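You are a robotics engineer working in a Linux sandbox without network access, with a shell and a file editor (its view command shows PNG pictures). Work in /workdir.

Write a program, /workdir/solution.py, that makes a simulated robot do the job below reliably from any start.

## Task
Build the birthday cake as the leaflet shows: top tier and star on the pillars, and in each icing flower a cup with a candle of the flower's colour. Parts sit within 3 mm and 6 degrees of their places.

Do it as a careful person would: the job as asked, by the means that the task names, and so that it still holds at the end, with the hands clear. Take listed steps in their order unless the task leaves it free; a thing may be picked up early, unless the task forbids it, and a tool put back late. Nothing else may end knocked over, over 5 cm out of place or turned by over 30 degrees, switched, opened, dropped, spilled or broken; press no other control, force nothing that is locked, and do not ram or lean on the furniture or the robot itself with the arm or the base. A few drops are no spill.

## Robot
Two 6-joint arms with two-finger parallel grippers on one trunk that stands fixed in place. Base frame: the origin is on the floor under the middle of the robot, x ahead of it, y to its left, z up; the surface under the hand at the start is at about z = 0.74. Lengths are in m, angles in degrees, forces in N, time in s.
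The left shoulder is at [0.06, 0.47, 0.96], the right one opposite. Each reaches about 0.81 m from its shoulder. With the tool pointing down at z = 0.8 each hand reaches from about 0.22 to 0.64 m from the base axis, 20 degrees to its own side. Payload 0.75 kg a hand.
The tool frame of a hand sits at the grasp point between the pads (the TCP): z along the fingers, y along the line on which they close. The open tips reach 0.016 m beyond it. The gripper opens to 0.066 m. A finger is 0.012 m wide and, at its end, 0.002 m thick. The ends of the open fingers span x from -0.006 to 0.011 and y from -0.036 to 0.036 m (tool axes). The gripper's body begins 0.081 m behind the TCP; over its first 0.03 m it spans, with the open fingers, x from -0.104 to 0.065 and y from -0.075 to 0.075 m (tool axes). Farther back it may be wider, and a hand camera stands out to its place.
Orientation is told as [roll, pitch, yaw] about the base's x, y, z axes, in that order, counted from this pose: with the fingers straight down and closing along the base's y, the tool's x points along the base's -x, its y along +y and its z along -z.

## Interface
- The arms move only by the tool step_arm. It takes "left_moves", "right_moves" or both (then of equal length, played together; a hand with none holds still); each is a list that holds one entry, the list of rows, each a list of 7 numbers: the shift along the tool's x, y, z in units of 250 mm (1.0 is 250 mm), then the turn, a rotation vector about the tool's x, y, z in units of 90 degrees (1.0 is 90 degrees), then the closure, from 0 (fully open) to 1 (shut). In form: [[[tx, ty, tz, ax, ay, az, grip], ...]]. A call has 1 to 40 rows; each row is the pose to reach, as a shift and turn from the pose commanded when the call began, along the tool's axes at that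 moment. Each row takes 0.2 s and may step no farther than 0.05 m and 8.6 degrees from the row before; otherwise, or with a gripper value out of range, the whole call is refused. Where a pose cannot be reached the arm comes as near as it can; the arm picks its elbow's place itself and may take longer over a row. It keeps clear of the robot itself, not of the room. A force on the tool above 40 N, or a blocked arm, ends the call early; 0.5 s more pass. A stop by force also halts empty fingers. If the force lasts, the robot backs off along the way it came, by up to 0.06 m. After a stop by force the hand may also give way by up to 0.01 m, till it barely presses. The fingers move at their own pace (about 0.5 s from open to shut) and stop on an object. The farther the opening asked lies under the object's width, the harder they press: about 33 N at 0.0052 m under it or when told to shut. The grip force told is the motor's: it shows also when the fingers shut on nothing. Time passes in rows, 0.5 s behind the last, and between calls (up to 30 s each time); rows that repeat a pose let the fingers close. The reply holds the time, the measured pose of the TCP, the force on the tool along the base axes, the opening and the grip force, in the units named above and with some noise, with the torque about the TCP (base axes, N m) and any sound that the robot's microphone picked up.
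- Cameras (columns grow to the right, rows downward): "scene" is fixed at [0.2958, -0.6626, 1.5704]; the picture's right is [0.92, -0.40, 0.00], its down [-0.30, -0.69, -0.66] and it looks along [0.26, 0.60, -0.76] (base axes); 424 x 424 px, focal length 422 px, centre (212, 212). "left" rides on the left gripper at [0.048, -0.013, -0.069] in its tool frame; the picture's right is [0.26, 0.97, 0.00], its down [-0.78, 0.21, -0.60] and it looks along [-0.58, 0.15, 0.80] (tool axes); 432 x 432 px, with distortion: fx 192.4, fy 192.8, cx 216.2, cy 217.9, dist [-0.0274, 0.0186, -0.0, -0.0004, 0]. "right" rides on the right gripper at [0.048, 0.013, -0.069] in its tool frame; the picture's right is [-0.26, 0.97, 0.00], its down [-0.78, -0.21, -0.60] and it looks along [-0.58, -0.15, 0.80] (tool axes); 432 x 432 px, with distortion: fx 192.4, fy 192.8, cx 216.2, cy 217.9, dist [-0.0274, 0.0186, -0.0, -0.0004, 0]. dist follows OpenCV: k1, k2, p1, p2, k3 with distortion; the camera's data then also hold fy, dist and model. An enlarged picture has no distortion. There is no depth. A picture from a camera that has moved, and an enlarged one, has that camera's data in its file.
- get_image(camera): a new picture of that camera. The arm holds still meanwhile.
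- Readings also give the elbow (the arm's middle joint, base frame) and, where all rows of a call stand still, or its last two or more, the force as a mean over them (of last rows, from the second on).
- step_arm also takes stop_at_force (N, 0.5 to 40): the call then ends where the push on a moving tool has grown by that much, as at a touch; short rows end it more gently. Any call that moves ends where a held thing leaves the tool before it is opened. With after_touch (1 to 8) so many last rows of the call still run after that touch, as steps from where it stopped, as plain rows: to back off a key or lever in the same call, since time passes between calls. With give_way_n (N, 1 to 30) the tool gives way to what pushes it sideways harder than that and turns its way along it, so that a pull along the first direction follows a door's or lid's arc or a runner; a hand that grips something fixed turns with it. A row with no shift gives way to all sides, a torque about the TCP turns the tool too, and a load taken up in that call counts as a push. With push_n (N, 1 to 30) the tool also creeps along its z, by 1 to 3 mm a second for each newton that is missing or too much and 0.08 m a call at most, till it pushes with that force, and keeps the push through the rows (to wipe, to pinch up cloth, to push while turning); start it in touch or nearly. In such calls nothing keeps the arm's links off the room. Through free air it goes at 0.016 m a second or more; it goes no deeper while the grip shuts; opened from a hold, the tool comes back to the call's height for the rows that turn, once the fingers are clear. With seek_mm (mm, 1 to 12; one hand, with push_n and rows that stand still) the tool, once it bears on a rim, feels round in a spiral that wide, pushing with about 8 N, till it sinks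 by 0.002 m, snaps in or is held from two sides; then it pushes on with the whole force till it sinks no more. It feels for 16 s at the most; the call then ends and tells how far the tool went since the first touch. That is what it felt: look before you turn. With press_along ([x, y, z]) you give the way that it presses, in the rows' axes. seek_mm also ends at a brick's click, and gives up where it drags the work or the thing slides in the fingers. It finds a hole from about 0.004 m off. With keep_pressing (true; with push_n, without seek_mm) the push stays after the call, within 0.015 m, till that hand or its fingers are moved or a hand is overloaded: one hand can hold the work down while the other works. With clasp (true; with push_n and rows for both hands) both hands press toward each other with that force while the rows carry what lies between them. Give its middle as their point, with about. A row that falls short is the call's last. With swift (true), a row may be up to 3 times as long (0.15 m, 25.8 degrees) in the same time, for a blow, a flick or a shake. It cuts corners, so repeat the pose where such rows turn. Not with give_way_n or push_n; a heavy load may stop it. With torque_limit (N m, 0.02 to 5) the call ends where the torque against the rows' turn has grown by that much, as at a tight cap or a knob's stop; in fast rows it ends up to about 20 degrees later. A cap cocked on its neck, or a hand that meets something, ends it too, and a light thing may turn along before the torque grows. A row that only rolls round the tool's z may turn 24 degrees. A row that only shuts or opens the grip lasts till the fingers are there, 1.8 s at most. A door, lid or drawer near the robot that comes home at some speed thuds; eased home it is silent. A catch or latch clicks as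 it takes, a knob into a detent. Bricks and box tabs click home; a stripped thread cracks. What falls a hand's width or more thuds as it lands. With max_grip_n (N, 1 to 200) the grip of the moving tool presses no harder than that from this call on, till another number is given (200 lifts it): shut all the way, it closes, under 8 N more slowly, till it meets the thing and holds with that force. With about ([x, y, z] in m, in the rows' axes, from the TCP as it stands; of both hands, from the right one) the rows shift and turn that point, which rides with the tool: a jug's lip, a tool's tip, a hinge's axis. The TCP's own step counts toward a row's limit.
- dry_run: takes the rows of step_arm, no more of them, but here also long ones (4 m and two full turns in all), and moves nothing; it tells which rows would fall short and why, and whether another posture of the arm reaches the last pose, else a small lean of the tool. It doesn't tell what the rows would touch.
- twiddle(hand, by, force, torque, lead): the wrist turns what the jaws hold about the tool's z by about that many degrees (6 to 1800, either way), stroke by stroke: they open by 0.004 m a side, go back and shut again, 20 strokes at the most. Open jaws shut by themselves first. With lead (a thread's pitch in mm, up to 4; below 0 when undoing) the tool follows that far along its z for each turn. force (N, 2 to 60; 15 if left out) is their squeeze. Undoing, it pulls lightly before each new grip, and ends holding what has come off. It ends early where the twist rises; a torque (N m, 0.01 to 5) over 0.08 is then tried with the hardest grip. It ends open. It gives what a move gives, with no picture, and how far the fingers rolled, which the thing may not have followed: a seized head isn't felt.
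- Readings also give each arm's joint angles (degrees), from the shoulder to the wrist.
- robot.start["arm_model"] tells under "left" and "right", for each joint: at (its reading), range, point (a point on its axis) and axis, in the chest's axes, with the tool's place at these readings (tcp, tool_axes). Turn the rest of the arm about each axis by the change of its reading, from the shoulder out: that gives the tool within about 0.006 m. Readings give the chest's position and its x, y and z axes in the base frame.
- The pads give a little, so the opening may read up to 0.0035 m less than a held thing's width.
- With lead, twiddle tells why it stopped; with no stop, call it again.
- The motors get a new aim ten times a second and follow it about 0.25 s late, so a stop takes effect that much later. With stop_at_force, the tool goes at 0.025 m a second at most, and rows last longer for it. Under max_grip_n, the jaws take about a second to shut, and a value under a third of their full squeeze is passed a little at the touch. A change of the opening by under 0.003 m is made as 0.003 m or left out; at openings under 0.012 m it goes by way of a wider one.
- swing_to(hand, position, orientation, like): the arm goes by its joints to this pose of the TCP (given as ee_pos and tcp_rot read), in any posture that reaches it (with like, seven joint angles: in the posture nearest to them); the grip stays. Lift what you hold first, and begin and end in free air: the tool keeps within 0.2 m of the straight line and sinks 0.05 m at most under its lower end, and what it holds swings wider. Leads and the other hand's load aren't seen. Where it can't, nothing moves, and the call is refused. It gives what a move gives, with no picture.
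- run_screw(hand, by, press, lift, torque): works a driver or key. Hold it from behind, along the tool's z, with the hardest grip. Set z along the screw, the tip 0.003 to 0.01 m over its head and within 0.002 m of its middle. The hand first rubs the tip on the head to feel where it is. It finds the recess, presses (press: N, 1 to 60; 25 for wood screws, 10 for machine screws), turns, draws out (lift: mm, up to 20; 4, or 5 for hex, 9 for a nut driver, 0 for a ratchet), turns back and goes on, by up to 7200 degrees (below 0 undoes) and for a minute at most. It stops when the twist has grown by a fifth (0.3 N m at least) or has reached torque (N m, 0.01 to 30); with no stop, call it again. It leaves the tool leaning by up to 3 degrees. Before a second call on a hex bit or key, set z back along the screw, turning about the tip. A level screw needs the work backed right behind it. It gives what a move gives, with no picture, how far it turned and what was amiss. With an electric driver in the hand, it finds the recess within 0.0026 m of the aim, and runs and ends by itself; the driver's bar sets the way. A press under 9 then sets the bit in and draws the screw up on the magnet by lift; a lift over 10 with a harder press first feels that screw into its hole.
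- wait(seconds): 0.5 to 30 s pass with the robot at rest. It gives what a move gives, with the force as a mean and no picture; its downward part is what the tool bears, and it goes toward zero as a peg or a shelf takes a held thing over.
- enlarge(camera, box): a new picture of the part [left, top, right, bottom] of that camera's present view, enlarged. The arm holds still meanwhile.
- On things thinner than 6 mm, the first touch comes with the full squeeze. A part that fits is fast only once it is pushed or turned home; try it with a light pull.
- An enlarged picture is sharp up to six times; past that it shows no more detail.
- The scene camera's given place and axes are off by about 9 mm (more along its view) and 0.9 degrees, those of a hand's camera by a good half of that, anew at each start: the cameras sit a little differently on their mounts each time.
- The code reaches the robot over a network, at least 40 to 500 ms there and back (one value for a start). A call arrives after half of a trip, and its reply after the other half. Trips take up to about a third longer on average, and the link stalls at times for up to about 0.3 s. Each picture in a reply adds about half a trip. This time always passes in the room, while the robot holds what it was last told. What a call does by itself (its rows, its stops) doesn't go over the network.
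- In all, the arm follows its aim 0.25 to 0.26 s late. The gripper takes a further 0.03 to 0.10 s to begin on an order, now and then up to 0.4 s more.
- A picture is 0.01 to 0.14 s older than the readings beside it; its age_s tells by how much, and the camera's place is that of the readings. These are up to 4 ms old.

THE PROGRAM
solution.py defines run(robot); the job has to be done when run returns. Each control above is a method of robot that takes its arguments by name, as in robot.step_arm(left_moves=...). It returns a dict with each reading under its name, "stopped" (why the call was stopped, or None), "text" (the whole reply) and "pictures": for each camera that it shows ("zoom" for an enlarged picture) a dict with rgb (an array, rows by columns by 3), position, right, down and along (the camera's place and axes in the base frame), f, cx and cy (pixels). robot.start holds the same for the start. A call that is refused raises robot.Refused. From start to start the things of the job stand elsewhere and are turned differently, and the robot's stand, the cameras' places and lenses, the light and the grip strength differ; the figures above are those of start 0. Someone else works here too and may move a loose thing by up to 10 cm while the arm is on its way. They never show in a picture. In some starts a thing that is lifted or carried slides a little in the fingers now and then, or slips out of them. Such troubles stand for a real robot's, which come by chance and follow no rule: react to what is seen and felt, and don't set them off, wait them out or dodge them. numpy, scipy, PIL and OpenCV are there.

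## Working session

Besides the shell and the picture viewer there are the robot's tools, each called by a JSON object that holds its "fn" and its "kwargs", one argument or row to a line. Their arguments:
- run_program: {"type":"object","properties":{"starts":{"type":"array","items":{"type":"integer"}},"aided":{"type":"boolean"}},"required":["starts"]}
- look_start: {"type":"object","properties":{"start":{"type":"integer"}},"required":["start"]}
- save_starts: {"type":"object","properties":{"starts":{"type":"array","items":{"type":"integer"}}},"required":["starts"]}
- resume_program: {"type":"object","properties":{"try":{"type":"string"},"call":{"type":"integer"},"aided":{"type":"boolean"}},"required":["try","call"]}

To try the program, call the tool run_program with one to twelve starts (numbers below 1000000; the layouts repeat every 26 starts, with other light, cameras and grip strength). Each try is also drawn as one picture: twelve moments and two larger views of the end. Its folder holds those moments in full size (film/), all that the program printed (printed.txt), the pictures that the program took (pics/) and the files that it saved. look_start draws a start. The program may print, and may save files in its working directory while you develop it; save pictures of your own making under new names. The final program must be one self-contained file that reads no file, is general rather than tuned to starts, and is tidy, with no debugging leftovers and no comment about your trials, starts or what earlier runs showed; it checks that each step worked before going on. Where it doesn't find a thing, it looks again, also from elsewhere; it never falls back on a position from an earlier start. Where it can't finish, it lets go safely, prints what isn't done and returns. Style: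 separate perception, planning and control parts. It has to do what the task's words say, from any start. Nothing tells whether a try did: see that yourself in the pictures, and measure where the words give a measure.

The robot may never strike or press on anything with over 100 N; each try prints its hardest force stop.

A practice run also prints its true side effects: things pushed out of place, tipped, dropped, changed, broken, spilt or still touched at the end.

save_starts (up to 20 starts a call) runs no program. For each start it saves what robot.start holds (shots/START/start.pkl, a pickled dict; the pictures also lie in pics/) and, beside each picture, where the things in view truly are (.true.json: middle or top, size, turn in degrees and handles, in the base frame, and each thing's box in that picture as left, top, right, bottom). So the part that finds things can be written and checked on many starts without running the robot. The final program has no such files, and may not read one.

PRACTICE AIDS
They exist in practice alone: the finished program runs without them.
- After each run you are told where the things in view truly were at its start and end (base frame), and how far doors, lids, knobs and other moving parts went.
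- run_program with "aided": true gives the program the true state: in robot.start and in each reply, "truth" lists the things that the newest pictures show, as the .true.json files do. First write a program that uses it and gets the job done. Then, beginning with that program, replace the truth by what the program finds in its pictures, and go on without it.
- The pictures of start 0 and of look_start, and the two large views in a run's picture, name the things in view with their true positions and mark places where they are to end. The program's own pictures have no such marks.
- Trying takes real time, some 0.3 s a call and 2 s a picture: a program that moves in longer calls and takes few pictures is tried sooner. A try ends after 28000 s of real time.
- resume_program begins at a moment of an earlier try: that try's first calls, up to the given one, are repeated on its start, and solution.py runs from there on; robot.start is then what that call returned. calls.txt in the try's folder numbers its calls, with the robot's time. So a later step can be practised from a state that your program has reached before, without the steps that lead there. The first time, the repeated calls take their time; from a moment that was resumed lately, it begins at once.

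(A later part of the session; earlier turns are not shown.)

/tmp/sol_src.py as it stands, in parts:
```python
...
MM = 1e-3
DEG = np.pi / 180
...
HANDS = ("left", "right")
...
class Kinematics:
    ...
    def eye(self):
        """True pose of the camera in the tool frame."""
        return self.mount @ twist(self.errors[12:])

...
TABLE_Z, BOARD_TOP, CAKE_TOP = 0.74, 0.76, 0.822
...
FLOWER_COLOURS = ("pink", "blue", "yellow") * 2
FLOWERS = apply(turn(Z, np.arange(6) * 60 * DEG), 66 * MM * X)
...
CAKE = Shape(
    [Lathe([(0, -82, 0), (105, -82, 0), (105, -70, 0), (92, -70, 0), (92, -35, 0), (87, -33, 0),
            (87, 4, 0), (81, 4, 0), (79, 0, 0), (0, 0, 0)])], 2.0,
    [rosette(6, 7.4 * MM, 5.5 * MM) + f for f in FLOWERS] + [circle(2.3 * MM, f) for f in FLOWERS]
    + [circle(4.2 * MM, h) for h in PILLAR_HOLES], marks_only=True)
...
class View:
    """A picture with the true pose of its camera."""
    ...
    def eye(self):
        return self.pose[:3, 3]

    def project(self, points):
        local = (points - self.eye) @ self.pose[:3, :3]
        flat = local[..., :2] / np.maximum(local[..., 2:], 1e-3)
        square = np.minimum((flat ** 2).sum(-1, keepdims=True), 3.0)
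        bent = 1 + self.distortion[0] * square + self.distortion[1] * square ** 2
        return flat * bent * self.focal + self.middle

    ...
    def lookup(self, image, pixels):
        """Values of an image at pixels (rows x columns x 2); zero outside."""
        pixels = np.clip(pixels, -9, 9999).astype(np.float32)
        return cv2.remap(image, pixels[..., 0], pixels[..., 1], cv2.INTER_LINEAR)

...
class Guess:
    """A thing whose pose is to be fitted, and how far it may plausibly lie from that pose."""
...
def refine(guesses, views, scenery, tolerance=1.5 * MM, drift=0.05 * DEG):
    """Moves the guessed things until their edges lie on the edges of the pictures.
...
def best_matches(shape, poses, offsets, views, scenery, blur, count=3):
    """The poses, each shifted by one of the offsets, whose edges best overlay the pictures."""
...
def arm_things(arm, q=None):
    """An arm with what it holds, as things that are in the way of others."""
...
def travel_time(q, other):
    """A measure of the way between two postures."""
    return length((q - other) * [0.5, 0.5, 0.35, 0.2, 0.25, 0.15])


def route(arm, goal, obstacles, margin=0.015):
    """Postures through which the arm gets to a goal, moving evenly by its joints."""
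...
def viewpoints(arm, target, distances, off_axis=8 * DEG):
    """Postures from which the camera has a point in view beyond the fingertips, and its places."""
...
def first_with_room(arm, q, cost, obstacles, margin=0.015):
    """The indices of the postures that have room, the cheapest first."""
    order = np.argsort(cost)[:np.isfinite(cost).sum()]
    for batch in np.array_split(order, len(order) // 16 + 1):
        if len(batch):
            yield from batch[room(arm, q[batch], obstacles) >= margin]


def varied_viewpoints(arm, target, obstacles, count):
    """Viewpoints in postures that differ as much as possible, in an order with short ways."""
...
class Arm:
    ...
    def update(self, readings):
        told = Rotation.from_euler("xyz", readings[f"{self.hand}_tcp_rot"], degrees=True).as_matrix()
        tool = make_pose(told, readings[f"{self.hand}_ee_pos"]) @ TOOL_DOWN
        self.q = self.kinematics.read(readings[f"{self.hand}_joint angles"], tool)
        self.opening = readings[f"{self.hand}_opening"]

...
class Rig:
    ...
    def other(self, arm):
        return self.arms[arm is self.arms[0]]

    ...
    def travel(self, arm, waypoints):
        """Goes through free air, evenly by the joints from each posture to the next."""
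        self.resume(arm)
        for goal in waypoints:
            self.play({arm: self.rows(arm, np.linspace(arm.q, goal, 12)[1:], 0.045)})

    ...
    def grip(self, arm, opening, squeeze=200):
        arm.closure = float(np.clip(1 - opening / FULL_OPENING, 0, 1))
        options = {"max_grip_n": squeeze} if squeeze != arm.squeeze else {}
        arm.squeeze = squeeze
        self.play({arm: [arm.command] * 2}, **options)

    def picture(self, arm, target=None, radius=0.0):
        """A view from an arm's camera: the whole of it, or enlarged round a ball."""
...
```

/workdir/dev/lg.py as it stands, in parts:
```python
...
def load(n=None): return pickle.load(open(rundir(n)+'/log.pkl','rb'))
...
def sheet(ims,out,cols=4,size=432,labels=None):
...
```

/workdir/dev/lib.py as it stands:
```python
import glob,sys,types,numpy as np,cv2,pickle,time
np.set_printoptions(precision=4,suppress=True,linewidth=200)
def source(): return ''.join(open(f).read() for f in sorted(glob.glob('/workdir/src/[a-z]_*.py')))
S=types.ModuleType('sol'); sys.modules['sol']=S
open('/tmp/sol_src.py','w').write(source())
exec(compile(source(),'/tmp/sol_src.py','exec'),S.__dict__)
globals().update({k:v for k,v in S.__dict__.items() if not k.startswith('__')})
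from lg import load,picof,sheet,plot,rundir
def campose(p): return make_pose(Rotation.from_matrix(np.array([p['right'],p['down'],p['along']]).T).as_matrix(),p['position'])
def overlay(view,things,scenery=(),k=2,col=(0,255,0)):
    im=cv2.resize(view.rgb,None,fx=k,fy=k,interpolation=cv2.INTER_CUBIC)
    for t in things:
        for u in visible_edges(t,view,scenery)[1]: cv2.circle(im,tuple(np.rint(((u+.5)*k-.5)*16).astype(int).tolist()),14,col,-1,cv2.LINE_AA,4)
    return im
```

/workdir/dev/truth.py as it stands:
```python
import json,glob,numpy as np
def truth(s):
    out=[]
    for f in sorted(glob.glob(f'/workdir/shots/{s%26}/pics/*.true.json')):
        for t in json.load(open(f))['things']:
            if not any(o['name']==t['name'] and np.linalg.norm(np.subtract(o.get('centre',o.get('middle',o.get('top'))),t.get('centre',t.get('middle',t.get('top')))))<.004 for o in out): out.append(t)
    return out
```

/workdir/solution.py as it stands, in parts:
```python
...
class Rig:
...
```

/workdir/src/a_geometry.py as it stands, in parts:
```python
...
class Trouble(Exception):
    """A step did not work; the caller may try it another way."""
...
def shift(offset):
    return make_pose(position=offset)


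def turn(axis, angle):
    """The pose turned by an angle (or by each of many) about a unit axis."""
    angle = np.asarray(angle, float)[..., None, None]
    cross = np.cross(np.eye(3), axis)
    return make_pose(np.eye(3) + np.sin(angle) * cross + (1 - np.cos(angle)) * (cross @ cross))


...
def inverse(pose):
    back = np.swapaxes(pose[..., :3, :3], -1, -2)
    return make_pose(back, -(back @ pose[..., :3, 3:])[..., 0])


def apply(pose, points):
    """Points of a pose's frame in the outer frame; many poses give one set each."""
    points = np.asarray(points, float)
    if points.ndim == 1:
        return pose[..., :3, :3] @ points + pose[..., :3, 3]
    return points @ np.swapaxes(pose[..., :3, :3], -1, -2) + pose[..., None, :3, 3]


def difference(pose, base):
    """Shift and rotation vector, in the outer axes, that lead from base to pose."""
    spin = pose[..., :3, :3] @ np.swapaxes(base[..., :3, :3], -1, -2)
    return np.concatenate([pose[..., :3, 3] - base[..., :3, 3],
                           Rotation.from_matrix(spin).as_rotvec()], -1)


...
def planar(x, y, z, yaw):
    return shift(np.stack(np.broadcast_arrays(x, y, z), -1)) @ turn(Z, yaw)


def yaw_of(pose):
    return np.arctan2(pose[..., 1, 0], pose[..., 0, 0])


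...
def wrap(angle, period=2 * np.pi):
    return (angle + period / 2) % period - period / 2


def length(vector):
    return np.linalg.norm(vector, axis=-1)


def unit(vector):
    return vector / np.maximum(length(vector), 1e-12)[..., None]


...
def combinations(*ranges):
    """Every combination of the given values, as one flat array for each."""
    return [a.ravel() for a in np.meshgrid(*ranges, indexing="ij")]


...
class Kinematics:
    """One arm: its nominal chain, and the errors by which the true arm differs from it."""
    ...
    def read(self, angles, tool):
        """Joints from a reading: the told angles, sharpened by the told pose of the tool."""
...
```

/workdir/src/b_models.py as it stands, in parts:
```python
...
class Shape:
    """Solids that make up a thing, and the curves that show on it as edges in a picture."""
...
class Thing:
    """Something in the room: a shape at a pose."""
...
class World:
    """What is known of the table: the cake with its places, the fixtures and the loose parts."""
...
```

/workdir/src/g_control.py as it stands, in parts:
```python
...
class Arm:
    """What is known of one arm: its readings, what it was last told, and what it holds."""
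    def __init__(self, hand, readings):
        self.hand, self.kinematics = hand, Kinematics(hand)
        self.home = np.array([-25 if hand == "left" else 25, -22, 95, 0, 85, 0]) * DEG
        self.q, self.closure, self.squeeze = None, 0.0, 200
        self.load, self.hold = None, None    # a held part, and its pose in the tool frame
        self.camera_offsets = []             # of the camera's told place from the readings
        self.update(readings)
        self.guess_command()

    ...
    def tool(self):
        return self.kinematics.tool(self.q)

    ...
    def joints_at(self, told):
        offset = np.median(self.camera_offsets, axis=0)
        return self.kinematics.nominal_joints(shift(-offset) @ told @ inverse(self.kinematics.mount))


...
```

```bash
cd /workdir/src; sed -i 's/\[-25 if hand == "left" else 25, -22, 95, 0, 85, 0\]/[-10 if hand == "left" else 10, -15, 92, 0, 88, 0]/' g_control.py; cat > d_finding.py <<'E'


# ======================================================================================
# Perception: finding things by their colours, and calibrating the arms on the cake
# ======================================================================================

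def ramp(value, low, high):
    return np.clip((value - low) / (high - low), 0, 1)


def tints(view):
    """Red and blue of each pixel against its green, as logarithms, and its brightness."""
    red, green, blue = np.moveaxis(np.log(view.smooth + 6), -1, 0)
    return red - green, blue - green, view.smooth.max(2)


def icing_colours(view):
    """How much each pixel looks like each colour of the cake's top, from 0 to 1."""
    red, blue, light = tints(view)
    lit = ramp(light, 25, 45)
    return {"mint": lit * ramp(-red, 0.0, 0.07) * ramp(blue, -0.5, -0.35) * ramp(-blue, -0.15, -0.05),
            "pink": lit * ramp(red, 0.25, 0.4) * ramp(blue, -0.25, -0.12),
            "blue": lit * ramp(blue, 0.05, 0.2) * ramp(-red, 0.05, 0.15),
            "yellow": lit * ramp(-blue, 0.35, 0.6) * ramp(-red, -0.35, -0.25)}


def cake_by_colour(views, around, spread, yaws):
    """The level pose near a point at which the flowers best match the colours seen."""
    cell = 2.5 * MM
    ruler = np.arange(-spread - 0.085, spread + 0.085, cell)
    plane = np.dstack([*np.meshgrid(ruler + around[0], ruler + around[1]), np.full((len(ruler),) * 2, CAKE_TOP)])
    maps = dict.fromkeys(("mint",) + FLOWER_COLOURS[:3], 0)
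    for view in views:
        pixels = view.project(plane)
        for colour, image in icing_colours(view).items():
            maps[colour] = np.maximum(maps[colour], view.lookup(image.astype(np.float32), pixels))
    maps = {colour: cv2.blur(image, (6, 6)) for colour, image in maps.items()}
    border = int(0.08 / cell)
    inner = len(ruler) - 2 * border

    def at(colour, offset):
        x, y = np.rint(offset[:2] / cell).astype(int) + border
        return maps[colour][y:y + inner, x:x + inner]

    best = (-1.0, None)
    for yaw in yaws:
        votes = 0
        for flower, colour in zip(apply(turn(Z, yaw), FLOWERS), FLOWER_COLOURS):
            icing = sum(at("mint", apply(turn(Z, side * 25 * DEG), flower)) for side in (-1, 1))
            votes = votes + at(colour, flower) * (0.3 + 0.35 * icing) / 6
        y, x = np.unravel_index(votes.argmax(), votes.shape)
        if votes[y, x] > best[0]:
            best = (votes[y, x], planar(*plane[y + border, x + border], yaw))
    return best


def offset_grid(spread, step, axes=(X, Y)):
    ruler = np.arange(-spread, spread + step / 2, step)
    return np.stack(combinations(*[ruler] * len(axes)), -1) @ np.array(axes)


def sight_cake(view, rough):
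    """The cake as one picture shows it, with no trust in the camera's pose; None if unclear."""
    poses = rough @ turn(Z, np.array([-3, 0, 3]) * DEG)
    guesses = []
    for pose in best_matches(CAKE, poses, offset_grid(8 * MM, 1.5 * MM), [view], view.occluders, 2 * MM, 2):
        guesses.append(Guess(Thing("cake", CAKE, pose), 20, 5, pivot=pose[:3, 3]))
        for tolerance in (4 * MM, 1.5 * MM):
            refine(guesses[-1:], [view], view.occluders, tolerance, drift=1e-6)
    best = max(guesses, key=lambda guess: guess.score)
    return best if best.score > 0.7 and best.seen > 130 else None


class Calibration:
    """Finds the errors of both arms from what their cameras see of the cake."""

    FLOOR = np.diag(np.repeat([0.1 * MM, 0.03 * DEG], 3) ** 2)

    def __init__(self, arms):
        self.arms, self.sightings, self.cakes = arms, [], []

    def add(self, arm, view, guess, moved):
        """Takes in a sighting; one of a cake that has moved counts as one of another cake."""
        if moved:
            self.cakes.append([*guess.thing.pose[:2, 3], yaw_of(guess.thing.pose)])
        doubt = np.linalg.inv(guess.information + guess.stiffness) + self.FLOOR
        self.sightings.append((arm, view.told, inverse(view.pose) @ guess.thing.pose,
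                               np.linalg.cholesky(np.linalg.inv(doubt)).T, len(self.cakes) - 1))

    def solve(self):
        """Sets the arms' errors, and returns the cake's latest pose."""
        groups = []
        for arm in self.arms:
            own = [s[1:] for s in self.sightings if s[0] is arm]
            if own:
                told, seen, weights, which = map(np.array, zip(*own))
                groups.append((arm.kinematics, arm.joints_at(told), seen, weights, which))

        def misfits(values):
            for arm, errors in zip(self.arms, values[:36].reshape(2, 18)):
                arm.kinematics.errors = errors * Kinematics.SPREAD
            x, y, yaw = values[36:].reshape(-1, 3).T
            cakes, out = planar(x, y, CAKE_TOP, yaw), [values[:36]]
            for kinematics, q, seen, weights, which in groups:
                off = difference(kinematics.tool(q) @ kinematics.eye() @ seen, cakes[which])
                off = (weights @ off[..., None])[..., 0]
                out.append((off / (1 + (off ** 2).mean(1, keepdims=True) / 9) ** 0.25).ravel())
            return np.concatenate(out)

        start = np.concatenate([arm.kinematics.errors / Kinematics.SPREAD for arm in self.arms] + self.cakes)
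        values = least_squares(misfits, start, x_scale="jac", max_nfev=25).x
        misfits(values)
        self.cakes = list(values[36:].reshape(-1, 3))
        return planar(*self.cakes[-1][:2], CAKE_TOP, self.cakes[-1][2])
E
cd ../dev; python3 - <<'E'
from lib import *
from truth import truth
for s in range(26):
    d=pickle.load(open(f'/workdir/shots/{s}/start.pkl','rb')); c=truth(s)[0]; out=''
    for h in HANDS:
        p=d['pictures'][h]; v=View(p,campose(p)); a=Arm(h,d); v.occluders=arm_things(a); t=time.time()
        sc,P=cake_by_colour([v],(.48,0),.3,np.arange(0,180,6)*DEG)
        g=sight_cake(v,P) if sc>.15 else None
        out+=f' | {sc:.2f} {np.round((P[:2,3]-c["centre"][:2])*1e3)} {wrap(yaw_of(P)/DEG-c["yaw"],180):.0f} '+(f'{g.score:.2f}/{g.seen:.0f}' if g else '-')
    print(s,out,round(time.time()-t,2))
E
```

```text
0  | 0.21 [-120.   37.] 9 - | 0.71 [-20.   2.] 3 0.91/303 0.21
1  | 0.53 [19. -9.] 0 0.77/340 | 0.54 [ 4. -6.] 0 - 0.29
2  | 0.17 [ 61. 100.] 10 - | 0.93 [16.  3.] 4 0.91/336 0.29
3  | 0.38 [-17.  11.] -4 0.81/257 | 0.73 [-7. -2.] 2 0.83/337 0.21
4  | 0.13 [-129.   21.] -70 - | 0.91 [ 6. 14.] 2 0.86/313 0.21
5  | 0.09 [ 56. 185.] 10 - | 1.00 [-4. 10.] -2 0.97/328 0.19
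6  | 0.21 [ 13. 135.] -9 - | 0.71 [ 10. -15.] -3 0.83/338 0.22
7  | 0.26 [-13.  16.] 0 - | 0.46 [-21.  -4.] 0 0.87/296 0.25
8  | 0.10 [ 61. 379.] -12 - | 0.66 [-26.  -6.] 0 0.92/302 0.25
9  | 0.01 [150. 334.] 73 - | 0.69 [-5.  2.] 1 0.77/306 0.25
10  | 0.27 [  5. -16.] -3 - | 0.91 [-10.  -8.] -3 0.92/335 0.26
11  | 0.65 [ 5. 10.] 1 0.92/257 | 0.93 [-0. 13.] 1 0.90/320 0.23
12  | 0.22 [-30.  -3.] -9 - | 0.61 [  7. -15.] -3 0.73/311 0.26
13  | 0.20 [25. 10.] -1 - | 0.58 [ 22. -15.] 5 0.72/332 0.21
14  | 0.22 [-6. 22.] 3 0.71/145 | 0.83 [24.  7.] 3 0.92/344 0.25
15  | 0.28 [-6. -7.] 0 - | 0.66 [-3. -5.] 0 0.76/333 0.2
16  | 0.15 [ 10. -34.] -4 - | 0.82 [-0.  6.] 2 0.88/340 0.24
17  | 0.23 [-112.  -20.] 31 - | 0.77 [20.  2.] 1 0.86/308 0.22
18  | 0.08 [128. 220.] 66 - | 0.89 [1. 2.] 0 0.92/334 0.23
19  | 0.33 [ -7. -19.] -2 - | 0.82 [-25.  -4.] -2 0.93/338 0.23
20  | 0.27 [-20.  -9.] 5 - | 0.47 [-5. -1.] -1 0.80/316 0.23
21  | 0.42 [22. 36.] 6 0.91/176 | 0.99 [ 4. -9.] 0 0.95/329 0.24
22  | 0.46 [-6. 21.] -5 0.82/229 | 0.57 [-1.  3.] -5 0.76/315 0.25
23  | 0.26 [-2. 20.] 0 - | 0.64 [  1. -13.] 0 0.80/312 0.24
24  | 0.31 [ 0. 24.] 6 - | 0.76 [13.  9.] 0 0.82/338 0.25
25  | 0.46 [4. 6.] 4 0.72/297 | 0.79 [ 19. -11.] -2 0.86/337 0.23
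```

```bash
cd /workdir/src; df -h /workdir | tail -1; du -sh ../runs; cat > h_job.py <<'E'


# ======================================================================================
# The job
# ======================================================================================

class Job:
    def __init__(self, robot):
        self.rig, self.world = Rig(robot), World()
        self.arms = self.rig.arms
        self.unseen = [Thing("unseen", Shape([Box((170, 1200), (-800, 800), (700, 860))], 1), np.eye(4))]

    # ---- Getting about

    def obstacles(self, arm, without=()):
        things = self.world.things() + self.unseen + arm_things(self.rig.other(arm))
        return [thing for thing in things if thing not in without]

    def go(self, arm, goal):
        if np.abs(goal - arm.q).max() > 1 * DEG:
            self.rig.travel(arm, route(arm, goal, self.obstacles(arm) + [self.world.table]))

    def face(self, arm, target, distances, steepness=0.8):
        """Brings the camera to look steeply down at a point."""
        q, eyes = viewpoints(arm, target, distances)
        cost = travel_time(q, arm.q) + 2 * np.maximum(0, steepness - unit(eyes - target)[:, 2])
        for best in first_with_room(arm, q, cost, self.obstacles(arm) + [self.world.table]):
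            return self.go(arm, q[best])
        raise Trouble(f"the {arm.hand} camera cannot be brought to look there")

    # ---- Calibration

    def calibrate(self):
        """Finds the cake, and learns the errors of both arms by looking at it from all sides."""
        calibration = Calibration(self.arms)
        for arm in self.arms:
            self.rig.grip(arm, FULL_OPENING)
            self.go(arm, arm.home)
        self.search_cake(self.arms[1], calibration)
        behind = Shape([Box((0, 600), (-800, 800), (700, 1030))], 1)
        self.unseen.append(Thing("unseen", behind, shift(X * (self.world.cake.pose[0, 3] + 0.13))))
        for arm, wanted in ((self.arms[1], 9), (self.arms[0], 10), (self.arms[1], 1)):
            got = 0
            for _ in range(3):
                top = self.world.cake.pose[:3, 3]
                for q in varied_viewpoints(arm, top, self.obstacles(arm), wanted - got):
                    self.go(arm, q)
                    got += self.take_sighting(arm, calibration, self.rig.picture(arm, top, 0.11), 0.06)
                if got >= 0.8 * wanted:
                    break
                self.search_cake(arm, calibration)
            else:
                raise Trouble(f"the {arm.hand} arm could not be calibrated")
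            self.go(arm, arm.home)

    def search_cake(self, arm, calibration):
        for x, y in ((0.42, -0.1), (0.54, -0.08), (0.45, 0.08), (0.45, -0.28), (0.32, 0.0), (0.62, 0.1)):
            target = np.array([x, y, CAKE_TOP])
            self.face(arm, target, (0.3, 0.36))
            if self.take_sighting(arm, calibration, self.rig.picture(arm), 0.25, target):
                return
        raise Trouble("the cake was not found")

    def take_sighting(self, arm, calibration, view, spread, around=None):
        cake = self.world.cake
        around = cake.pose[:3, 3] if around is None else around
        match, rough = cake_by_colour([view], around, spread, np.arange(0, 180, 6) * DEG)
        if cake.pose is not None and abs(wrap(yaw_of(rough) - yaw_of(cake.pose))) > np.pi / 2:
            rough = rough @ turn(Z, np.pi)
        guess = sight_cake(view, rough) if match > 0.3 else None
        if guess:
            earlier = sum(sighting[0] is arm for sighting in calibration.sightings)
            allowed = max(0.012, 0.05 - 0.01 * earlier)
            moved = cake.pose is None or length(guess.thing.pose[:3, 3] - cake.pose[:3, 3]) > allowed
            calibration.add(arm, view, guess, moved)
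            cake.pose = calibration.solve()
        return guess is not None
E
cat > ../dev/shim.py <<'E'


# ---- dev shim
import pickle,time,traceback,io,sys
np.set_printoptions(precision=3,suppress=True,linewidth=200)
class Rec:
    def __init__(s,robot): s.r=robot; s.start=robot.start; s.Refused=robot.Refused; s.log=[]; s.n=0; s.truth=list(robot.start.get('truth',[])); s.t=0; s.real=0; s.marks=[]
    def __getattr__(s,name):
        def f(**k):
            t=time.time()
            try: r=getattr(s.r,name)(**k)
            except s.Refused as e: s.log.append(dict(name=name,args=k,refused=str(e))); raise
            s.real+=time.time()-t; s.t=r.get('t',s.t)
            if r.get('pictures'): s.n+=1
            if r.get('truth'): s.truth=r['truth']
            small={**r,'pictures':{c:{**p,'rgb':s.n} for c,p in r.get('pictures',{}).items()}}
            if r.get('stopped') or 'sound' in r.get('text','') or 'hear' in r.get('text',''): print('   !',len(s.log)+1,name,r.get('stopped'),[l for l in r['text'].split('\n') if 'left_' not in l and 'right_' not in l and 'chest' not in l][1:])
            s.log.append(dict(name=name,args=k,reply=small,dt=time.time()-t)); return r
        return f
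_NAMED={id(v):k for k,v in list(globals().items()) if isinstance(v,Shape)}; _NAMED.update({id(v):'KINDS:'+k for k,v in KINDS.items()})
class _P(pickle.Pickler):
    def persistent_id(s,o):
        if id(o) in _NAMED: return _NAMED[id(o)]
        if isinstance(o,type) and globals().get(o.__name__) is o: return o.__name__
        if type(o).__name__ in('Rec','Replay'): return 'REC'
class _U(pickle.Unpickler):
    def persistent_load(s,k): return KINDS[k[6:]] if k.startswith('KINDS:') else globals().get(k)
def dumps(o): b=io.BytesIO(); _P(b).dump(o); return b.getvalue()
def loads(b): return _U(io.BytesIO(b)).load()
REC=None
def mark(tag,o=None): REC.marks.append((len(REC.log),tag,dumps(o)))
def dev(main):
    def run(robot):
        global REC
        REC=Rec(robot); t=time.time(); c=time.process_time()
        try: main(REC)
        except Exception: print(traceback.format_exc()[-1500:])
        print(f'calls {len(REC.log)} pics {REC.n} sim {REC.t:.0f} real {time.time()-t:.0f} in calls {REC.real:.0f}')
        pickle.dump(dict(start={**robot.start,'pictures':{c:{**p,'rgb':0} for c,p in robot.start.get('pictures',{}).items()}},log=REC.log,marks=REC.marks),open('rec.pkl','wb'))
    return run
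E
cat > ../dev/build.sh <<'E'
#!/bin/bash
cd /workdir; cat src/[a-z]_*.py dev/shim.py dev/$1 > solution.py; python3 -c "import ast;ast.parse(open('/workdir/solution.py').read())"
E
chmod +x ../dev/build.sh; cat > ../dev/x1.py <<'E'
def main(robot):
    job=Job(robot); job.calibrate(); mark('calibrated',job)
    print(job.world.cake.pose[:3,3],yaw_of(job.world.cake.pose)/DEG,len(robot.log),robot.t)
    for a in job.arms: print((a.kinematics.errors/Kinematics.SPREAD).round(1))
    for arm,s in zip(job.arms,(1,-1)):
        for x,y in ((.27,.42),(.27,.15),(.46,.15),(.46,.42),(.64,.42),(.64,.15)):
            T=np.array([x,y*s,.75]); job.face(arm,T,(.3,.36))
            v=job.rig.picture(arm); z=job.rig.picture(arm,T,.17)
            for w in (v,z): w.smooth=w.rgb=None
            mark('survey',(v,z,robot.n))
        job.go(arm,arm.home)
run=dev(main)
E
../dev/build.sh x1.py
```

```text
/dev/vda        252G  1.7G   80G   3% /
229M	../runs
```

{"fn": "run_program", "kwargs": {
  "starts": [18],
  "aided": true
}}

```text
start 18: the program ran to its end; ended at 150 s after 89 calls; force stops 0; side effects: none; picture: runs/011_start18/film.png
truly, at the start (base frame, m): iced birthday cake middle [0.452, -0.032, 0.781], turned -108.0 degrees; spiked pillar middle [0.303, -0.238, 0.789], turned -94.0 degrees; spiked pillar middle [0.363, -0.241, 0.789], turned -94.0 degrees; spiked pillar middle [0.299, -0.293, 0.789], turned -94.0 degrees; spiked pillar middle [0.359, -0.296, 0.789], turned -94.0 degrees; separator plate middle [0.475, -0.279, 0.774], turned -94.0 degrees; small top tier middle [0.349, -0.373, 0.784], turned -94.0 degrees; gold star topper middle [0.499, -0.38, 0.774], turned -94.0 degrees; candle cup middle [0.658, 0.361, 0.747], turned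 -70.0 degrees; pink striped candle middle [0.48, 0.365, 0.773], turned -90.0 degrees; candle cup middle [0.281, 0.307, 0.747], turned 140.0 degrees; blue striped candle middle [0.545, 0.3, 0.773], turned -90.0 degrees; yellow striped candle middle [0.48, 0.235, 0.773], turned -90.0 degrees; candle cup middle [0.595, 0.293, 0.747], turned 151.0 degrees; pink striped candle middle [0.545, 0.235, 0.773], turned -90.0 degrees; candle cup middle [0.604, 0.268, 0.747], turned 22.0 degrees
truly, at the end (base frame, m): iced birthday cake middle [0.452, -0.032, 0.781], turned -108.0 degrees; spiked pillar middle [0.303, -0.238, 0.789], turned -94.0 degrees; spiked pillar middle [0.363, -0.241, 0.789], turned -94.0 degrees; spiked pillar middle [0.299, -0.293, 0.789], turned -94.0 degrees; spiked pillar middle [0.359, -0.296, 0.789], turned -94.0 degrees; separator plate middle [0.475, -0.279, 0.774], turned -94.0 degrees; small top tier middle [0.349, -0.373, 0.784], turned -94.0 degrees; gold star topper middle [0.499, -0.38, 0.774], turned -94.0 degrees; candle cup middle [0.658, 0.361, 0.747], turned -70.0 degrees; pink striped candle middle [0.48, 0.365, 0.773], turned -90.0 degrees; blue striped candle middle [0.545, 0.3, 0.773], turned -90.0 degrees; yellow striped candle middle [0.48, 0.235, 0.773], turned -90.0 degrees; candle cup middle [0.595, 0.293, 0.747], turned 151.0 degrees; pink striped candle middle [0.545, 0.235, 0.773], turned -90.0 degrees; candle cup middle [0.604, 0.268, 0.747], turned 22.0 degrees; blue striped candle middle [0.48, 0.3, 0.773], turned -90.0 degrees
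[ 0.453 -0.032  0.822] 71.6212413484369 51 109.5
[-0.6 -0.  -0.1  1.6 -0.2  0.  -0.1 -0.3 -0.1  1.   0.4 -0.1  1.1 -1.   0.6 -0.5 -0.1 -0.2]
[-0.3 -0.1 -0.2  0.7  0.5 -0.6  0.1  0.3 -0.5  0.3  1.2 -0.1 -0.8  2.   1.4 -0.6 -0.2 -0.2]
calls 89 pics 45 sim 150 real 78 in calls 66
```

{"fn": "run_program", "kwargs": {
  "starts": [7,4,14,1,23],
  "aided": true
}}

```text
start 7: the program ran to its end; ended at 140 s after 90 calls; force stops 0; side effects: none; picture: runs/012_start7/film.png
truly, at the start (base frame, m): iced birthday cake middle [0.566, -0.051, 0.781], turned 36.0 degrees; spiked pillar middle [0.414, -0.263, 0.789], turned -91.0 degrees; spiked pillar middle [0.474, -0.264, 0.789], turned -91.0 degrees; spiked pillar middle [0.413, -0.318, 0.789], turned -91.0 degrees; spiked pillar middle [0.473, -0.319, 0.789], turned -91.0 degrees; separator plate middle [0.588, -0.296, 0.774], turned -91.0 degrees; small top tier middle [0.466, -0.396, 0.784], turned -91.0 degrees; gold star topper middle [0.616, -0.397, 0.774], turned -91.0 degrees; candle cup middle [0.456, 0.37, 0.747], turned 100.0 degrees; pink striped candle middle [0.58, 0.315, 0.773], turned -90.0 degrees; candle cup middle [0.39, 0.128, 0.747], turned 173.0 degrees; blue striped candle middle [0.645, 0.25, 0.773], turned -90.0 degrees; candle cup middle [0.386, 0.338, 0.747], turned -175.0 degrees; yellow striped candle middle [0.58, 0.185, 0.773], turned -90.0 degrees; candle cup middle [0.705, 0.183, 0.747], turned 165.0 degrees; pink striped candle middle [0.645, 0.185, 0.773], turned -90.0 degrees
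truly, at the end (base frame, m): iced birthday cake middle [0.566, -0.051, 0.781], turned 36.0 degrees; spiked pillar middle [0.414, -0.263, 0.789], turned -91.0 degrees; spiked pillar middle [0.474, -0.264, 0.789], turned -91.0 degrees; spiked pillar middle [0.413, -0.318, 0.789], turned -91.0 degrees; spiked pillar middle [0.473, -0.319, 0.789], turned -91.0 degrees; separator plate middle [0.588, -0.296, 0.774], turned -91.0 degrees; small top tier middle [0.466, -0.396, 0.784], turned -91.0 degrees; gold star topper middle [0.616, -0.397, 0.774], turned -91.0 degrees; candle cup middle [0.456, 0.37, 0.747], turned 100.0 degrees; pink striped candle middle [0.58, 0.315, 0.773], turned -90.0 degrees; candle cup middle [0.39, 0.128, 0.747], turned 173.0 degrees; blue striped candle middle [0.645, 0.25, 0.773], turned -90.0 degrees; candle cup middle [0.386, 0.338, 0.747], turned -175.0 degrees; yellow striped candle middle [0.58, 0.185, 0.773], turned -90.0 degrees; candle cup middle [0.705, 0.183, 0.747], turned 165.0 degrees; pink striped candle middle [0.645, 0.185, 0.773], turned -90.0 degrees
[ 0.573 -0.053  0.822] 35.332673383520714 52 107.6
[-0.1  0.1 -0.5  0.2 -0.6  0.1  0.  -1.1 -1.  -0.4  0.6 -0.   1.2  0.2  0.2 -1.   0.6  0.3]
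[ 0.4 -0.   0.1 -2.  -0.9  0.6 -0.   1.1 -0.3 -1.1 -0.6  0.1 -0.3 -1.7 -2.  -0.5  0.3  0.5]
calls 90 pics 45 sim 140 real 83 in calls 69

start 4: the program ran to its end; ended at 120 s after 80 calls; force stops 0; side effects: none; picture: runs/012_start4/film.png
truly, at the start (base frame, m): iced birthday cake middle [0.587, -0.216, 0.781], turned 94.0 degrees; spiked pillar middle [0.453, -0.406, 0.789], turned -90.0 degrees; spiked pillar middle [0.513, -0.407, 0.789], turned -90.0 degrees; spiked pillar middle [0.452, -0.461, 0.789], turned -90.0 degrees; spiked pillar middle [0.512, -0.462, 0.789], turned -90.0 degrees; separator plate middle [0.628, -0.438, 0.774], turned -90.0 degrees; small top tier middle [0.507, -0.539, 0.784], turned -90.0 degrees; gold star topper middle [0.657, -0.538, 0.774], turned -90.0 degrees; candle cup middle [0.346, 0.255, 0.755], turned -125.0 degrees; pink striped candle middle [0.58, 0.215, 0.773], turned -90.0 degrees; candle cup middle [0.378, 0.044, 0.747], turned 135.0 degrees; blue striped candle middle [0.645, 0.15, 0.773], turned -90.0 degrees; candle cup middle [0.712, 0.262, 0.747], turned -25.0 degrees; yellow striped candle middle [0.58, 0.085, 0.773], turned -90.0 degrees; candle cup middle [0.509, 0.33, 0.747], turned 20.0 degrees; pink striped candle middle [0.645, 0.085, 0.773], turned -90.0 degrees
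truly, at the end (base frame, m): iced birthday cake middle [0.587, -0.216, 0.781], turned 94.0 degrees; spiked pillar middle [0.453, -0.406, 0.789], turned -90.0 degrees; spiked pillar middle [0.513, -0.407, 0.789], turned -90.0 degrees; spiked pillar middle [0.452, -0.461, 0.789], turned -90.0 degrees; spiked pillar middle [0.512, -0.462, 0.789], turned -90.0 degrees; separator plate middle [0.628, -0.438, 0.774], turned -90.0 degrees; small top tier middle [0.507, -0.539, 0.784], turned -90.0 degrees; gold star topper middle [0.657, -0.538, 0.774], turned -90.0 degrees; pink striped candle middle [0.58, 0.215, 0.773], turned -90.0 degrees; blue striped candle middle [0.645, 0.15, 0.773], turned -90.0 degrees; candle cup middle [0.712, 0.262, 0.747], turned -25.0 degrees; yellow striped candle middle [0.58, 0.085, 0.773], turned -90.0 degrees; candle cup middle [0.509, 0.33, 0.747], turned 20.0 degrees; pink striped candle middle [0.645, 0.085, 0.773], turned -90.0 degrees; blue striped candle middle [0.58, 0.15, 0.773], turned -90.0 degrees; candle cup middle [0.51, 0.085, 0.759], turned -90.0 degrees
[ 0.585 -0.211  0.822] 94.25810940873768 42 87.1
[-0.3 -0.   0.4  1.7  1.   0.6  0.  -0.6  0.3  0.2 -0.2 -0.1 -0.7 -0.6  0.1 -0.7  0.3  0.5]
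[ 0.2  0.1  0.  -0.1 -0.1  1.2 -0.   0.6 -0.  -0.2 -0.5  0.   0.  -1.5  2.7  0.3 -0.2  0.2]
calls 80 pics 45 sim 120 real 76 in calls 61

start 14: the program ran to its end; ended at 152 s after 94 calls; force stops 0; side effects: none; picture: runs/012_start14/film.png
truly, at the start (base frame, m): iced birthday cake middle [0.414, -0.137, 0.781], turned -153.0 degrees; spiked pillar middle [0.349, -0.38, 0.789], turned -84.0 degrees; spiked pillar middle [0.409, -0.375, 0.789], turned -84.0 degrees; spiked pillar middle [0.354, -0.435, 0.789], turned -84.0 degrees; spiked pillar middle [0.414, -0.429, 0.789], turned -84.0 degrees; separator plate middle [0.526, -0.393, 0.774], turned -84.0 degrees; small top tier middle [0.416, -0.506, 0.784], turned -84.0 degrees; candle cup middle [0.607, 0.246, 0.747], turned -24.0 degrees; pink striped candle middle [0.48, 0.265, 0.773], turned -90.0 degrees; candle cup middle [0.271, 0.128, 0.747], turned 98.0 degrees; blue striped candle middle [0.545, 0.2, 0.773], turned -90.0 degrees; candle cup middle [0.251, 0.192, 0.755], turned 45.0 degrees; yellow striped candle middle [0.48, 0.135, 0.773], turned -90.0 degrees; candle cup middle [0.357, 0.029, 0.755], turned 57.0 degrees; pink striped candle middle [0.545, 0.135, 0.773], turned -90.0 degrees; candle cup middle [0.396, 0.083, 0.747], turned 85.0 degrees
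truly, at the end (base frame, m): iced birthday cake middle [0.414, -0.137, 0.781], turned -153.0 degrees; spiked pillar middle [0.349, -0.38, 0.789], turned -84.0 degrees; spiked pillar middle [0.409, -0.375, 0.789], turned -84.0 degrees; spiked pillar middle [0.354, -0.435, 0.789], turned -84.0 degrees; spiked pillar middle [0.414, -0.429, 0.789], turned -84.0 degrees; separator plate middle [0.526, -0.393, 0.774], turned -84.0 degrees; small top tier middle [0.416, -0.506, 0.784], turned -84.0 degrees; gold star topper middle [0.566, -0.49, 0.774], turned -84.0 degrees; candle cup middle [0.607, 0.246, 0.747], turned -24.0 degrees; pink striped candle middle [0.48, 0.265, 0.773], turned -90.0 degrees; candle cup middle [0.271, 0.128, 0.747], turned 98.0 degrees; blue striped candle middle [0.545, 0.2, 0.773], turned -90.0 degrees; candle cup middle [0.251, 0.192, 0.755], turned 45.0 degrees; candle cup middle [0.357, 0.029, 0.755], turned 57.0 degrees; pink striped candle middle [0.545, 0.135, 0.773], turned -90.0 degrees; candle cup middle [0.396, 0.083, 0.747], turned 85.0 degrees
[ 0.41  -0.141  0.822] 25.805032124826777 55 116.0
[-1.   0.  -0.2  1.6 -0.8 -0.4 -0.2  0.3 -0.   0.8  0.7 -0.2 -0.1  0.4 -1.   0.1 -1.9 -1.5]
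[-1.2 -0.1 -0.2  2.1  1.9 -0.3  0.2 -0.3 -0.7  1.   0.7 -0.2 -0.2 -1.1  1.6  0.3 -0.3 -0.3]
calls 94 pics 45 sim 152 real 95 in calls 79

start 1: the program ran to its end; ended at 151 s after 92 calls; force stops 0; side effects: none; picture: runs/012_start1/film.png
truly, at the start (base frame, m): iced birthday cake middle [0.509, 0.029, 0.781], turned 60.0 degrees; spiked pillar middle [0.381, -0.223, 0.789], turned -83.0 degrees; spiked pillar middle [0.441, -0.216, 0.789], turned -83.0 degrees; spiked pillar middle [0.388, -0.278, 0.789], turned -83.0 degrees; spiked pillar middle [0.447, -0.27, 0.789], turned -83.0 degrees; separator plate middle [0.558, -0.232, 0.774], turned -83.0 degrees; small top tier middle [0.451, -0.347, 0.784], turned -83.0 degrees; candle cup middle [0.361, 0.169, 0.747], turned -20.0 degrees; pink striped candle middle [0.53, 0.415, 0.773], turned -90.0 degrees; candle cup middle [0.419, 0.209, 0.747], turned 177.0 degrees; blue striped candle middle [0.595, 0.35, 0.773], turned -90.0 degrees; candle cup middle [0.54, 0.159, 0.747], turned 178.0 degrees; yellow striped candle middle [0.53, 0.285, 0.773], turned -90.0 degrees; candle cup middle [0.338, 0.345, 0.747], turned 1.0 degrees; pink striped candle middle [0.595, 0.285, 0.773], turned -90.0 degrees; candle cup middle [0.33, 0.391, 0.747], turned 22.0 degrees
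truly, at the end (base frame, m): iced birthday cake middle [0.509, 0.029, 0.781], turned 60.0 degrees; spiked pillar middle [0.381, -0.223, 0.789], turned -83.0 degrees; spiked pillar middle [0.441, -0.216, 0.789], turned -83.0 degrees; spiked pillar middle [0.388, -0.278, 0.789], turned -83.0 degrees; spiked pillar middle [0.447, -0.27, 0.789], turned -83.0 degrees; separator plate middle [0.558, -0.232, 0.774], turned -83.0 degrees; small top tier middle [0.451, -0.347, 0.784], turned -83.0 degrees; gold star topper middle [0.6, -0.328, 0.774], turned -83.0 degrees; candle cup middle [0.361, 0.169, 0.747], turned -20.0 degrees; pink striped candle middle [0.53, 0.415, 0.773], turned -90.0 degrees; candle cup middle [0.419, 0.209, 0.747], turned 177.0 degrees; blue striped candle middle [0.595, 0.35, 0.773], turned -90.0 degrees; candle cup middle [0.54, 0.159, 0.747], turned 178.0 degrees; yellow striped candle middle [0.53, 0.285, 0.773], turned -90.0 degrees; candle cup middle [0.338, 0.345, 0.747], turned 1.0 degrees; pink striped candle middle [0.595, 0.285, 0.773], turned -90.0 degrees
[0.508 0.03  0.822] 59.714186250187694 54 114.6
[-0.3 -0.2 -0.1  1.1  0.3  0.7 -0.1 -0.3 -0.2  0.5  1.1 -0.1  0.  -1.4 -1.8  1.   0.5  0.6]
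[-0.1 -0.2  0.2  0.2 -0.  -1.2  0.1  0.3  0.2 -0.   0.6 -0.   0.1  1.   1.3  1.2  0.5 -0. ]
calls 92 pics 45 sim 151 real 88 in calls 75

start 23: the program ran to its end; ended at 141 s after 91 calls; force stops 0; side effects: none; picture: runs/012_start23/film.png
truly, at the start (base frame, m): iced birthday cake middle [0.537, 0.003, 0.781], turned -150.0 degrees; spiked pillar middle [0.463, -0.226, 0.789], turned -89.0 degrees; spiked pillar middle [0.523, -0.225, 0.789], turned -89.0 degrees; spiked pillar middle [0.463, -0.281, 0.789], turned -89.0 degrees; spiked pillar middle [0.523, -0.28, 0.789], turned -89.0 degrees; separator plate middle [0.638, -0.253, 0.774], turned -89.0 degrees; small top tier middle [0.52, -0.357, 0.784], turned -89.0 degrees; gold star topper middle [0.67, -0.353, 0.774], turned -89.0 degrees; pink striped candle middle [0.562, 0.356, 0.773], turned -85.0 degrees; candle cup middle [0.685, 0.367, 0.747], turned 163.0 degrees; blue striped candle middle [0.633, 0.296, 0.773], turned -85.0 degrees; candle cup middle [0.437, 0.407, 0.747], turned 107.0 degrees; yellow striped candle middle [0.573, 0.226, 0.773], turned -85.0 degrees; candle cup middle [0.366, 0.263, 0.747], turned -130.0 degrees; pink striped candle middle [0.638, 0.232, 0.773], turned -85.0 degrees; candle cup middle [0.479, 0.282, 0.76], turned -95.0 degrees
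truly, at the end (base frame, m): iced birthday cake middle [0.537, 0.003, 0.781], turned -150.0 degrees; spiked pillar middle [0.463, -0.226, 0.789], turned -89.0 degrees; spiked pillar middle [0.523, -0.225, 0.789], turned -89.0 degrees; spiked pillar middle [0.463, -0.281, 0.789], turned -89.0 degrees; spiked pillar middle [0.523, -0.28, 0.789], turned -89.0 degrees; separator plate middle [0.638, -0.253, 0.774], turned -89.0 degrees; small top tier middle [0.52, -0.357, 0.784], turned -89.0 degrees; gold star topper middle [0.67, -0.353, 0.774], turned -89.0 degrees; candle cup middle [0.587, 0.478, 0.747], turned -124.0 degrees; candle cup middle [0.685, 0.367, 0.747], turned 163.0 degrees; blue striped candle middle [0.633, 0.296, 0.773], turned -85.0 degrees; candle cup middle [0.437, 0.407, 0.747], turned 107.0 degrees; yellow striped candle middle [0.573, 0.226, 0.773], turned -85.0 degrees; pink striped candle middle [0.638, 0.232, 0.773], turned -85.0 degrees; candle cup middle [0.479, 0.282, 0.76], turned -95.0 degrees; blue striped candle middle [0.568, 0.291, 0.773], turned -85.0 degrees
[ 0.539 -0.002  0.822] 29.18044664973409 53 106.8
[-0.2 -0.2 -0.2 -0.2 -0.9  0.8 -0.1  0.3  0.4  0.6  1.5 -0.   1.4 -0.2 -1.  -0.1  0.5  0.4]
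[-0.4 -0.   0.3  0.5 -0.  -1.7  0.1 -0.3 -0.2 -0.1 -0.7 -0.1 -0.2 -0.1 -2.4 -0.8  1.3  0.4]
calls 91 pics 45 sim 141 real 84 in calls 68
```

```bash
cd /workdir/dev; cat >> lib.py <<'E'
exec(compile(open('/workdir/dev/shim.py').read(),'shim','exec'),S.__dict__); loads=S.loads; dumps=S.dumps
def rdir(n,s=None): return sorted(glob.glob(f'/workdir/runs/{n:03d}_start{"*" if s is None else s}'))[-1]
def rec(d): r=pickle.load(open(d+'/rec.pkl','rb')); r['dir']=d; return r
def png(d,n,cam=None):
    f=[f for f in glob.glob(f'{d}/pics/{n:03d}_{cam or "*"}.png')]; return np.ascontiguousarray(cv2.imread(f[0])[...,::-1])
def marks(r,tag): return [loads(b) for n,t,b in r['marks'] if t==tag]
def revive(v,d,n): v.rgb=png(d,n); v.smooth=cv2.GaussianBlur(v.rgb.astype(np.float32),(0,0),.9); return v
def alltruth(r):
    out=[]
    for l in [r['start']]+[l.get('reply',{}) for l in r['log']]:
        for t in l.get('truth',[]) or []:
            if not any(o['name']==t['name'] and np.linalg.norm(np.subtract(o['centre'],t['centre']))<.004 for o in out): out.append(t)
    return out
E
python3 - <<'E'
from lib import *
ims=[]
r=rec(rdir(11)); M=marks(r,'survey')
for v,z,n in M: ims.append(png(r['dir'],n-1))
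sheet(ims,'../pics/o.png',4,432)
print([(t['name'][:6]) for t in alltruth(r)])
E
```

```text
Traceback (most recent call last):
  File "<stdin>", line 4, in <module>
  File "/workdir/dev/lib.py", line 19, in png
    f=[f for f in glob.glob(f'{d}/pics/{n:03d}_{cam or "*"}.png')]; return np.ascontiguousarray(cv2.imread(f[0])[...,::-1])
                                                                                                           ~^^^
IndexError: list index out of range
```

View /workdir/pics/o.png

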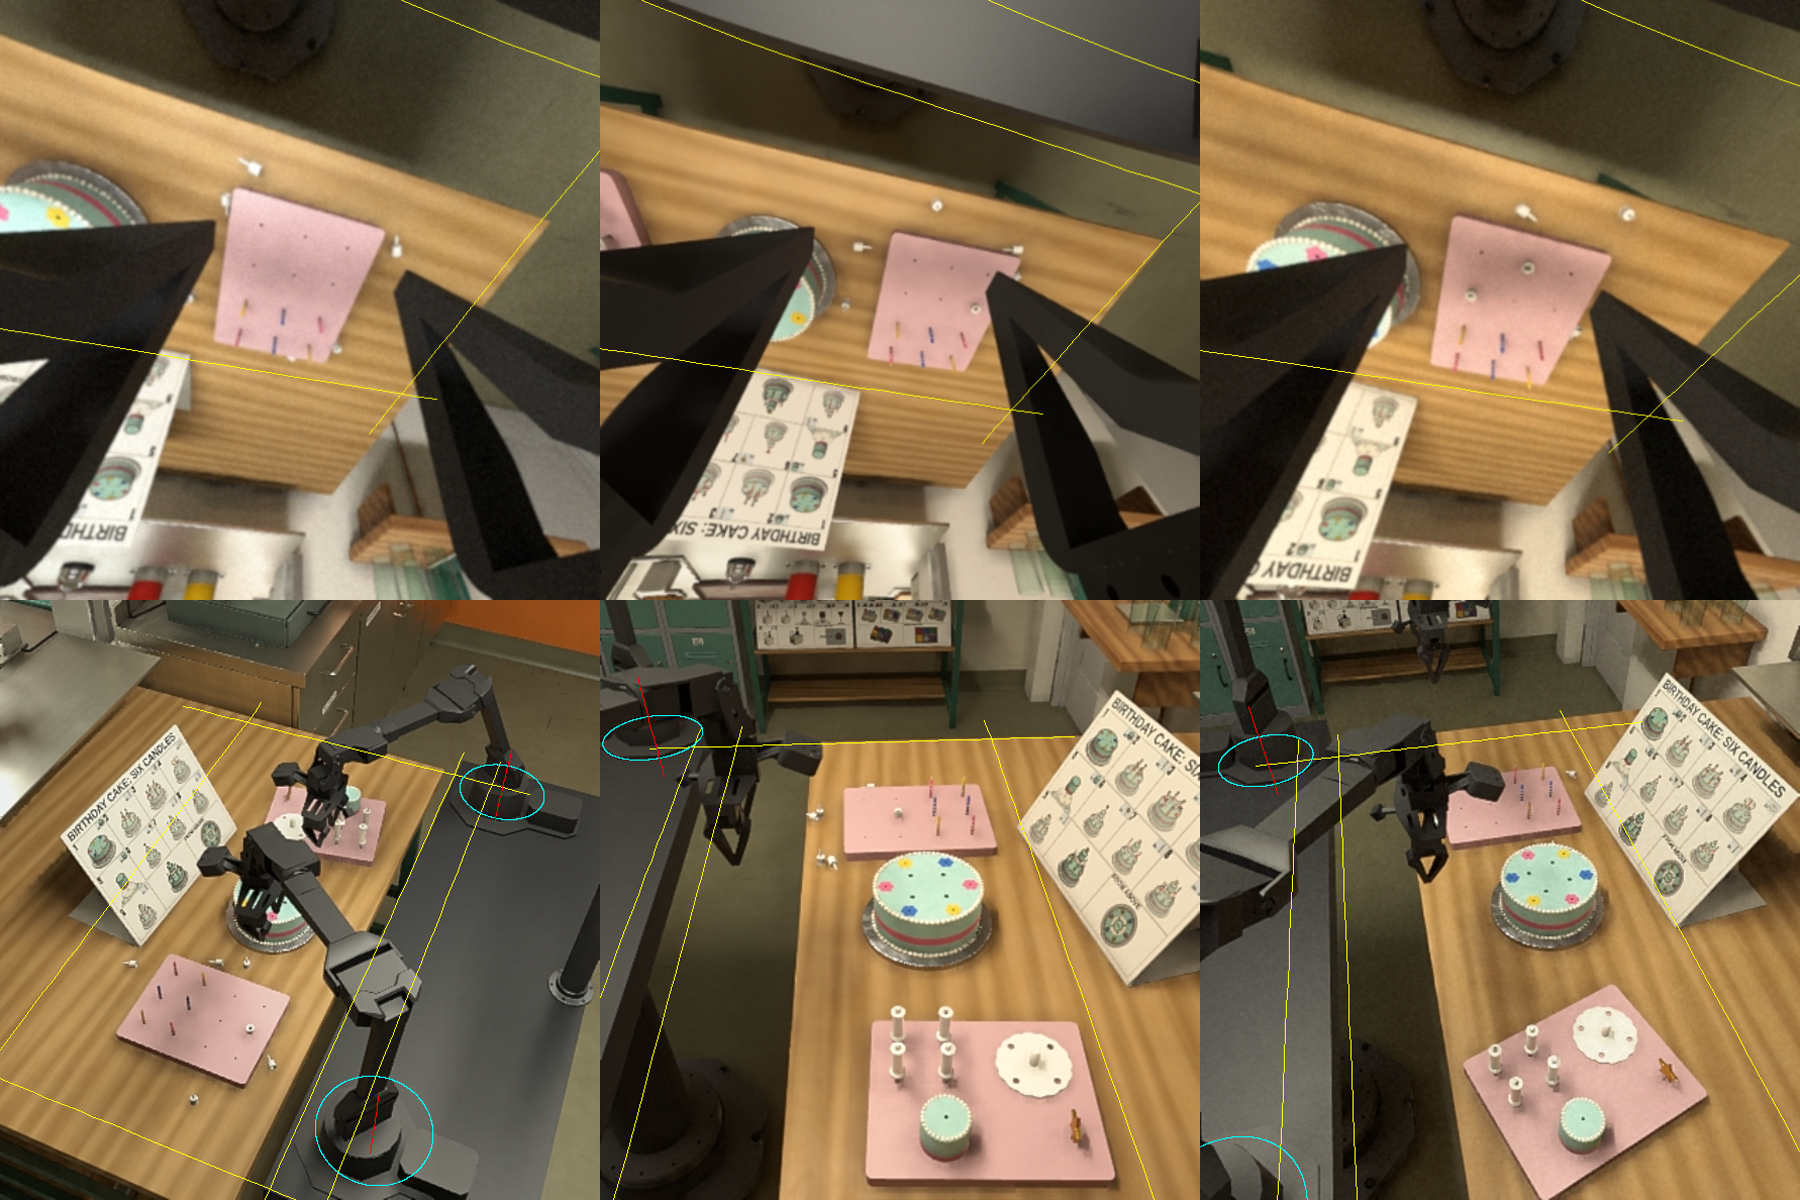

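```bash
cd /workdir; ls runs/011_start18/pics | grep png | tr '\n' ' '; ls runs/006_start5/pics | grep -c png
```

```text
000_left.png 000_right.png 000_scene.png 009_right.png 012_zoom.png 015_zoom.png 018_zoom.png 020_zoom.png 023_zoom.png 026_zoom.png 028_zoom.png 031_zoom.png 033_zoom.png 037_zoom.png 040_zoom.png 043_zoom.png 045_zoom.png 048_zoom.png 051_zoom.png 053_zoom.png 056_zoom.png 058_zoom.png 061_zoom.png 065_zoom.png 069_left.png 070_zoom.png 072_left.png 073_zoom.png 076_left.png 077_zoom.png 079_left.png 080_zoom.png 083_left.png 084_zoom.png 086_left.png 087_zoom.png 091_right.png 092_zoom.png 094_right.png 095_zoom.png 097_right.png 098_zoom.png 101_right.png 102_zoom.png 104_right.png 105_zoom.png 107_right.png 108_zoom.png 145
```

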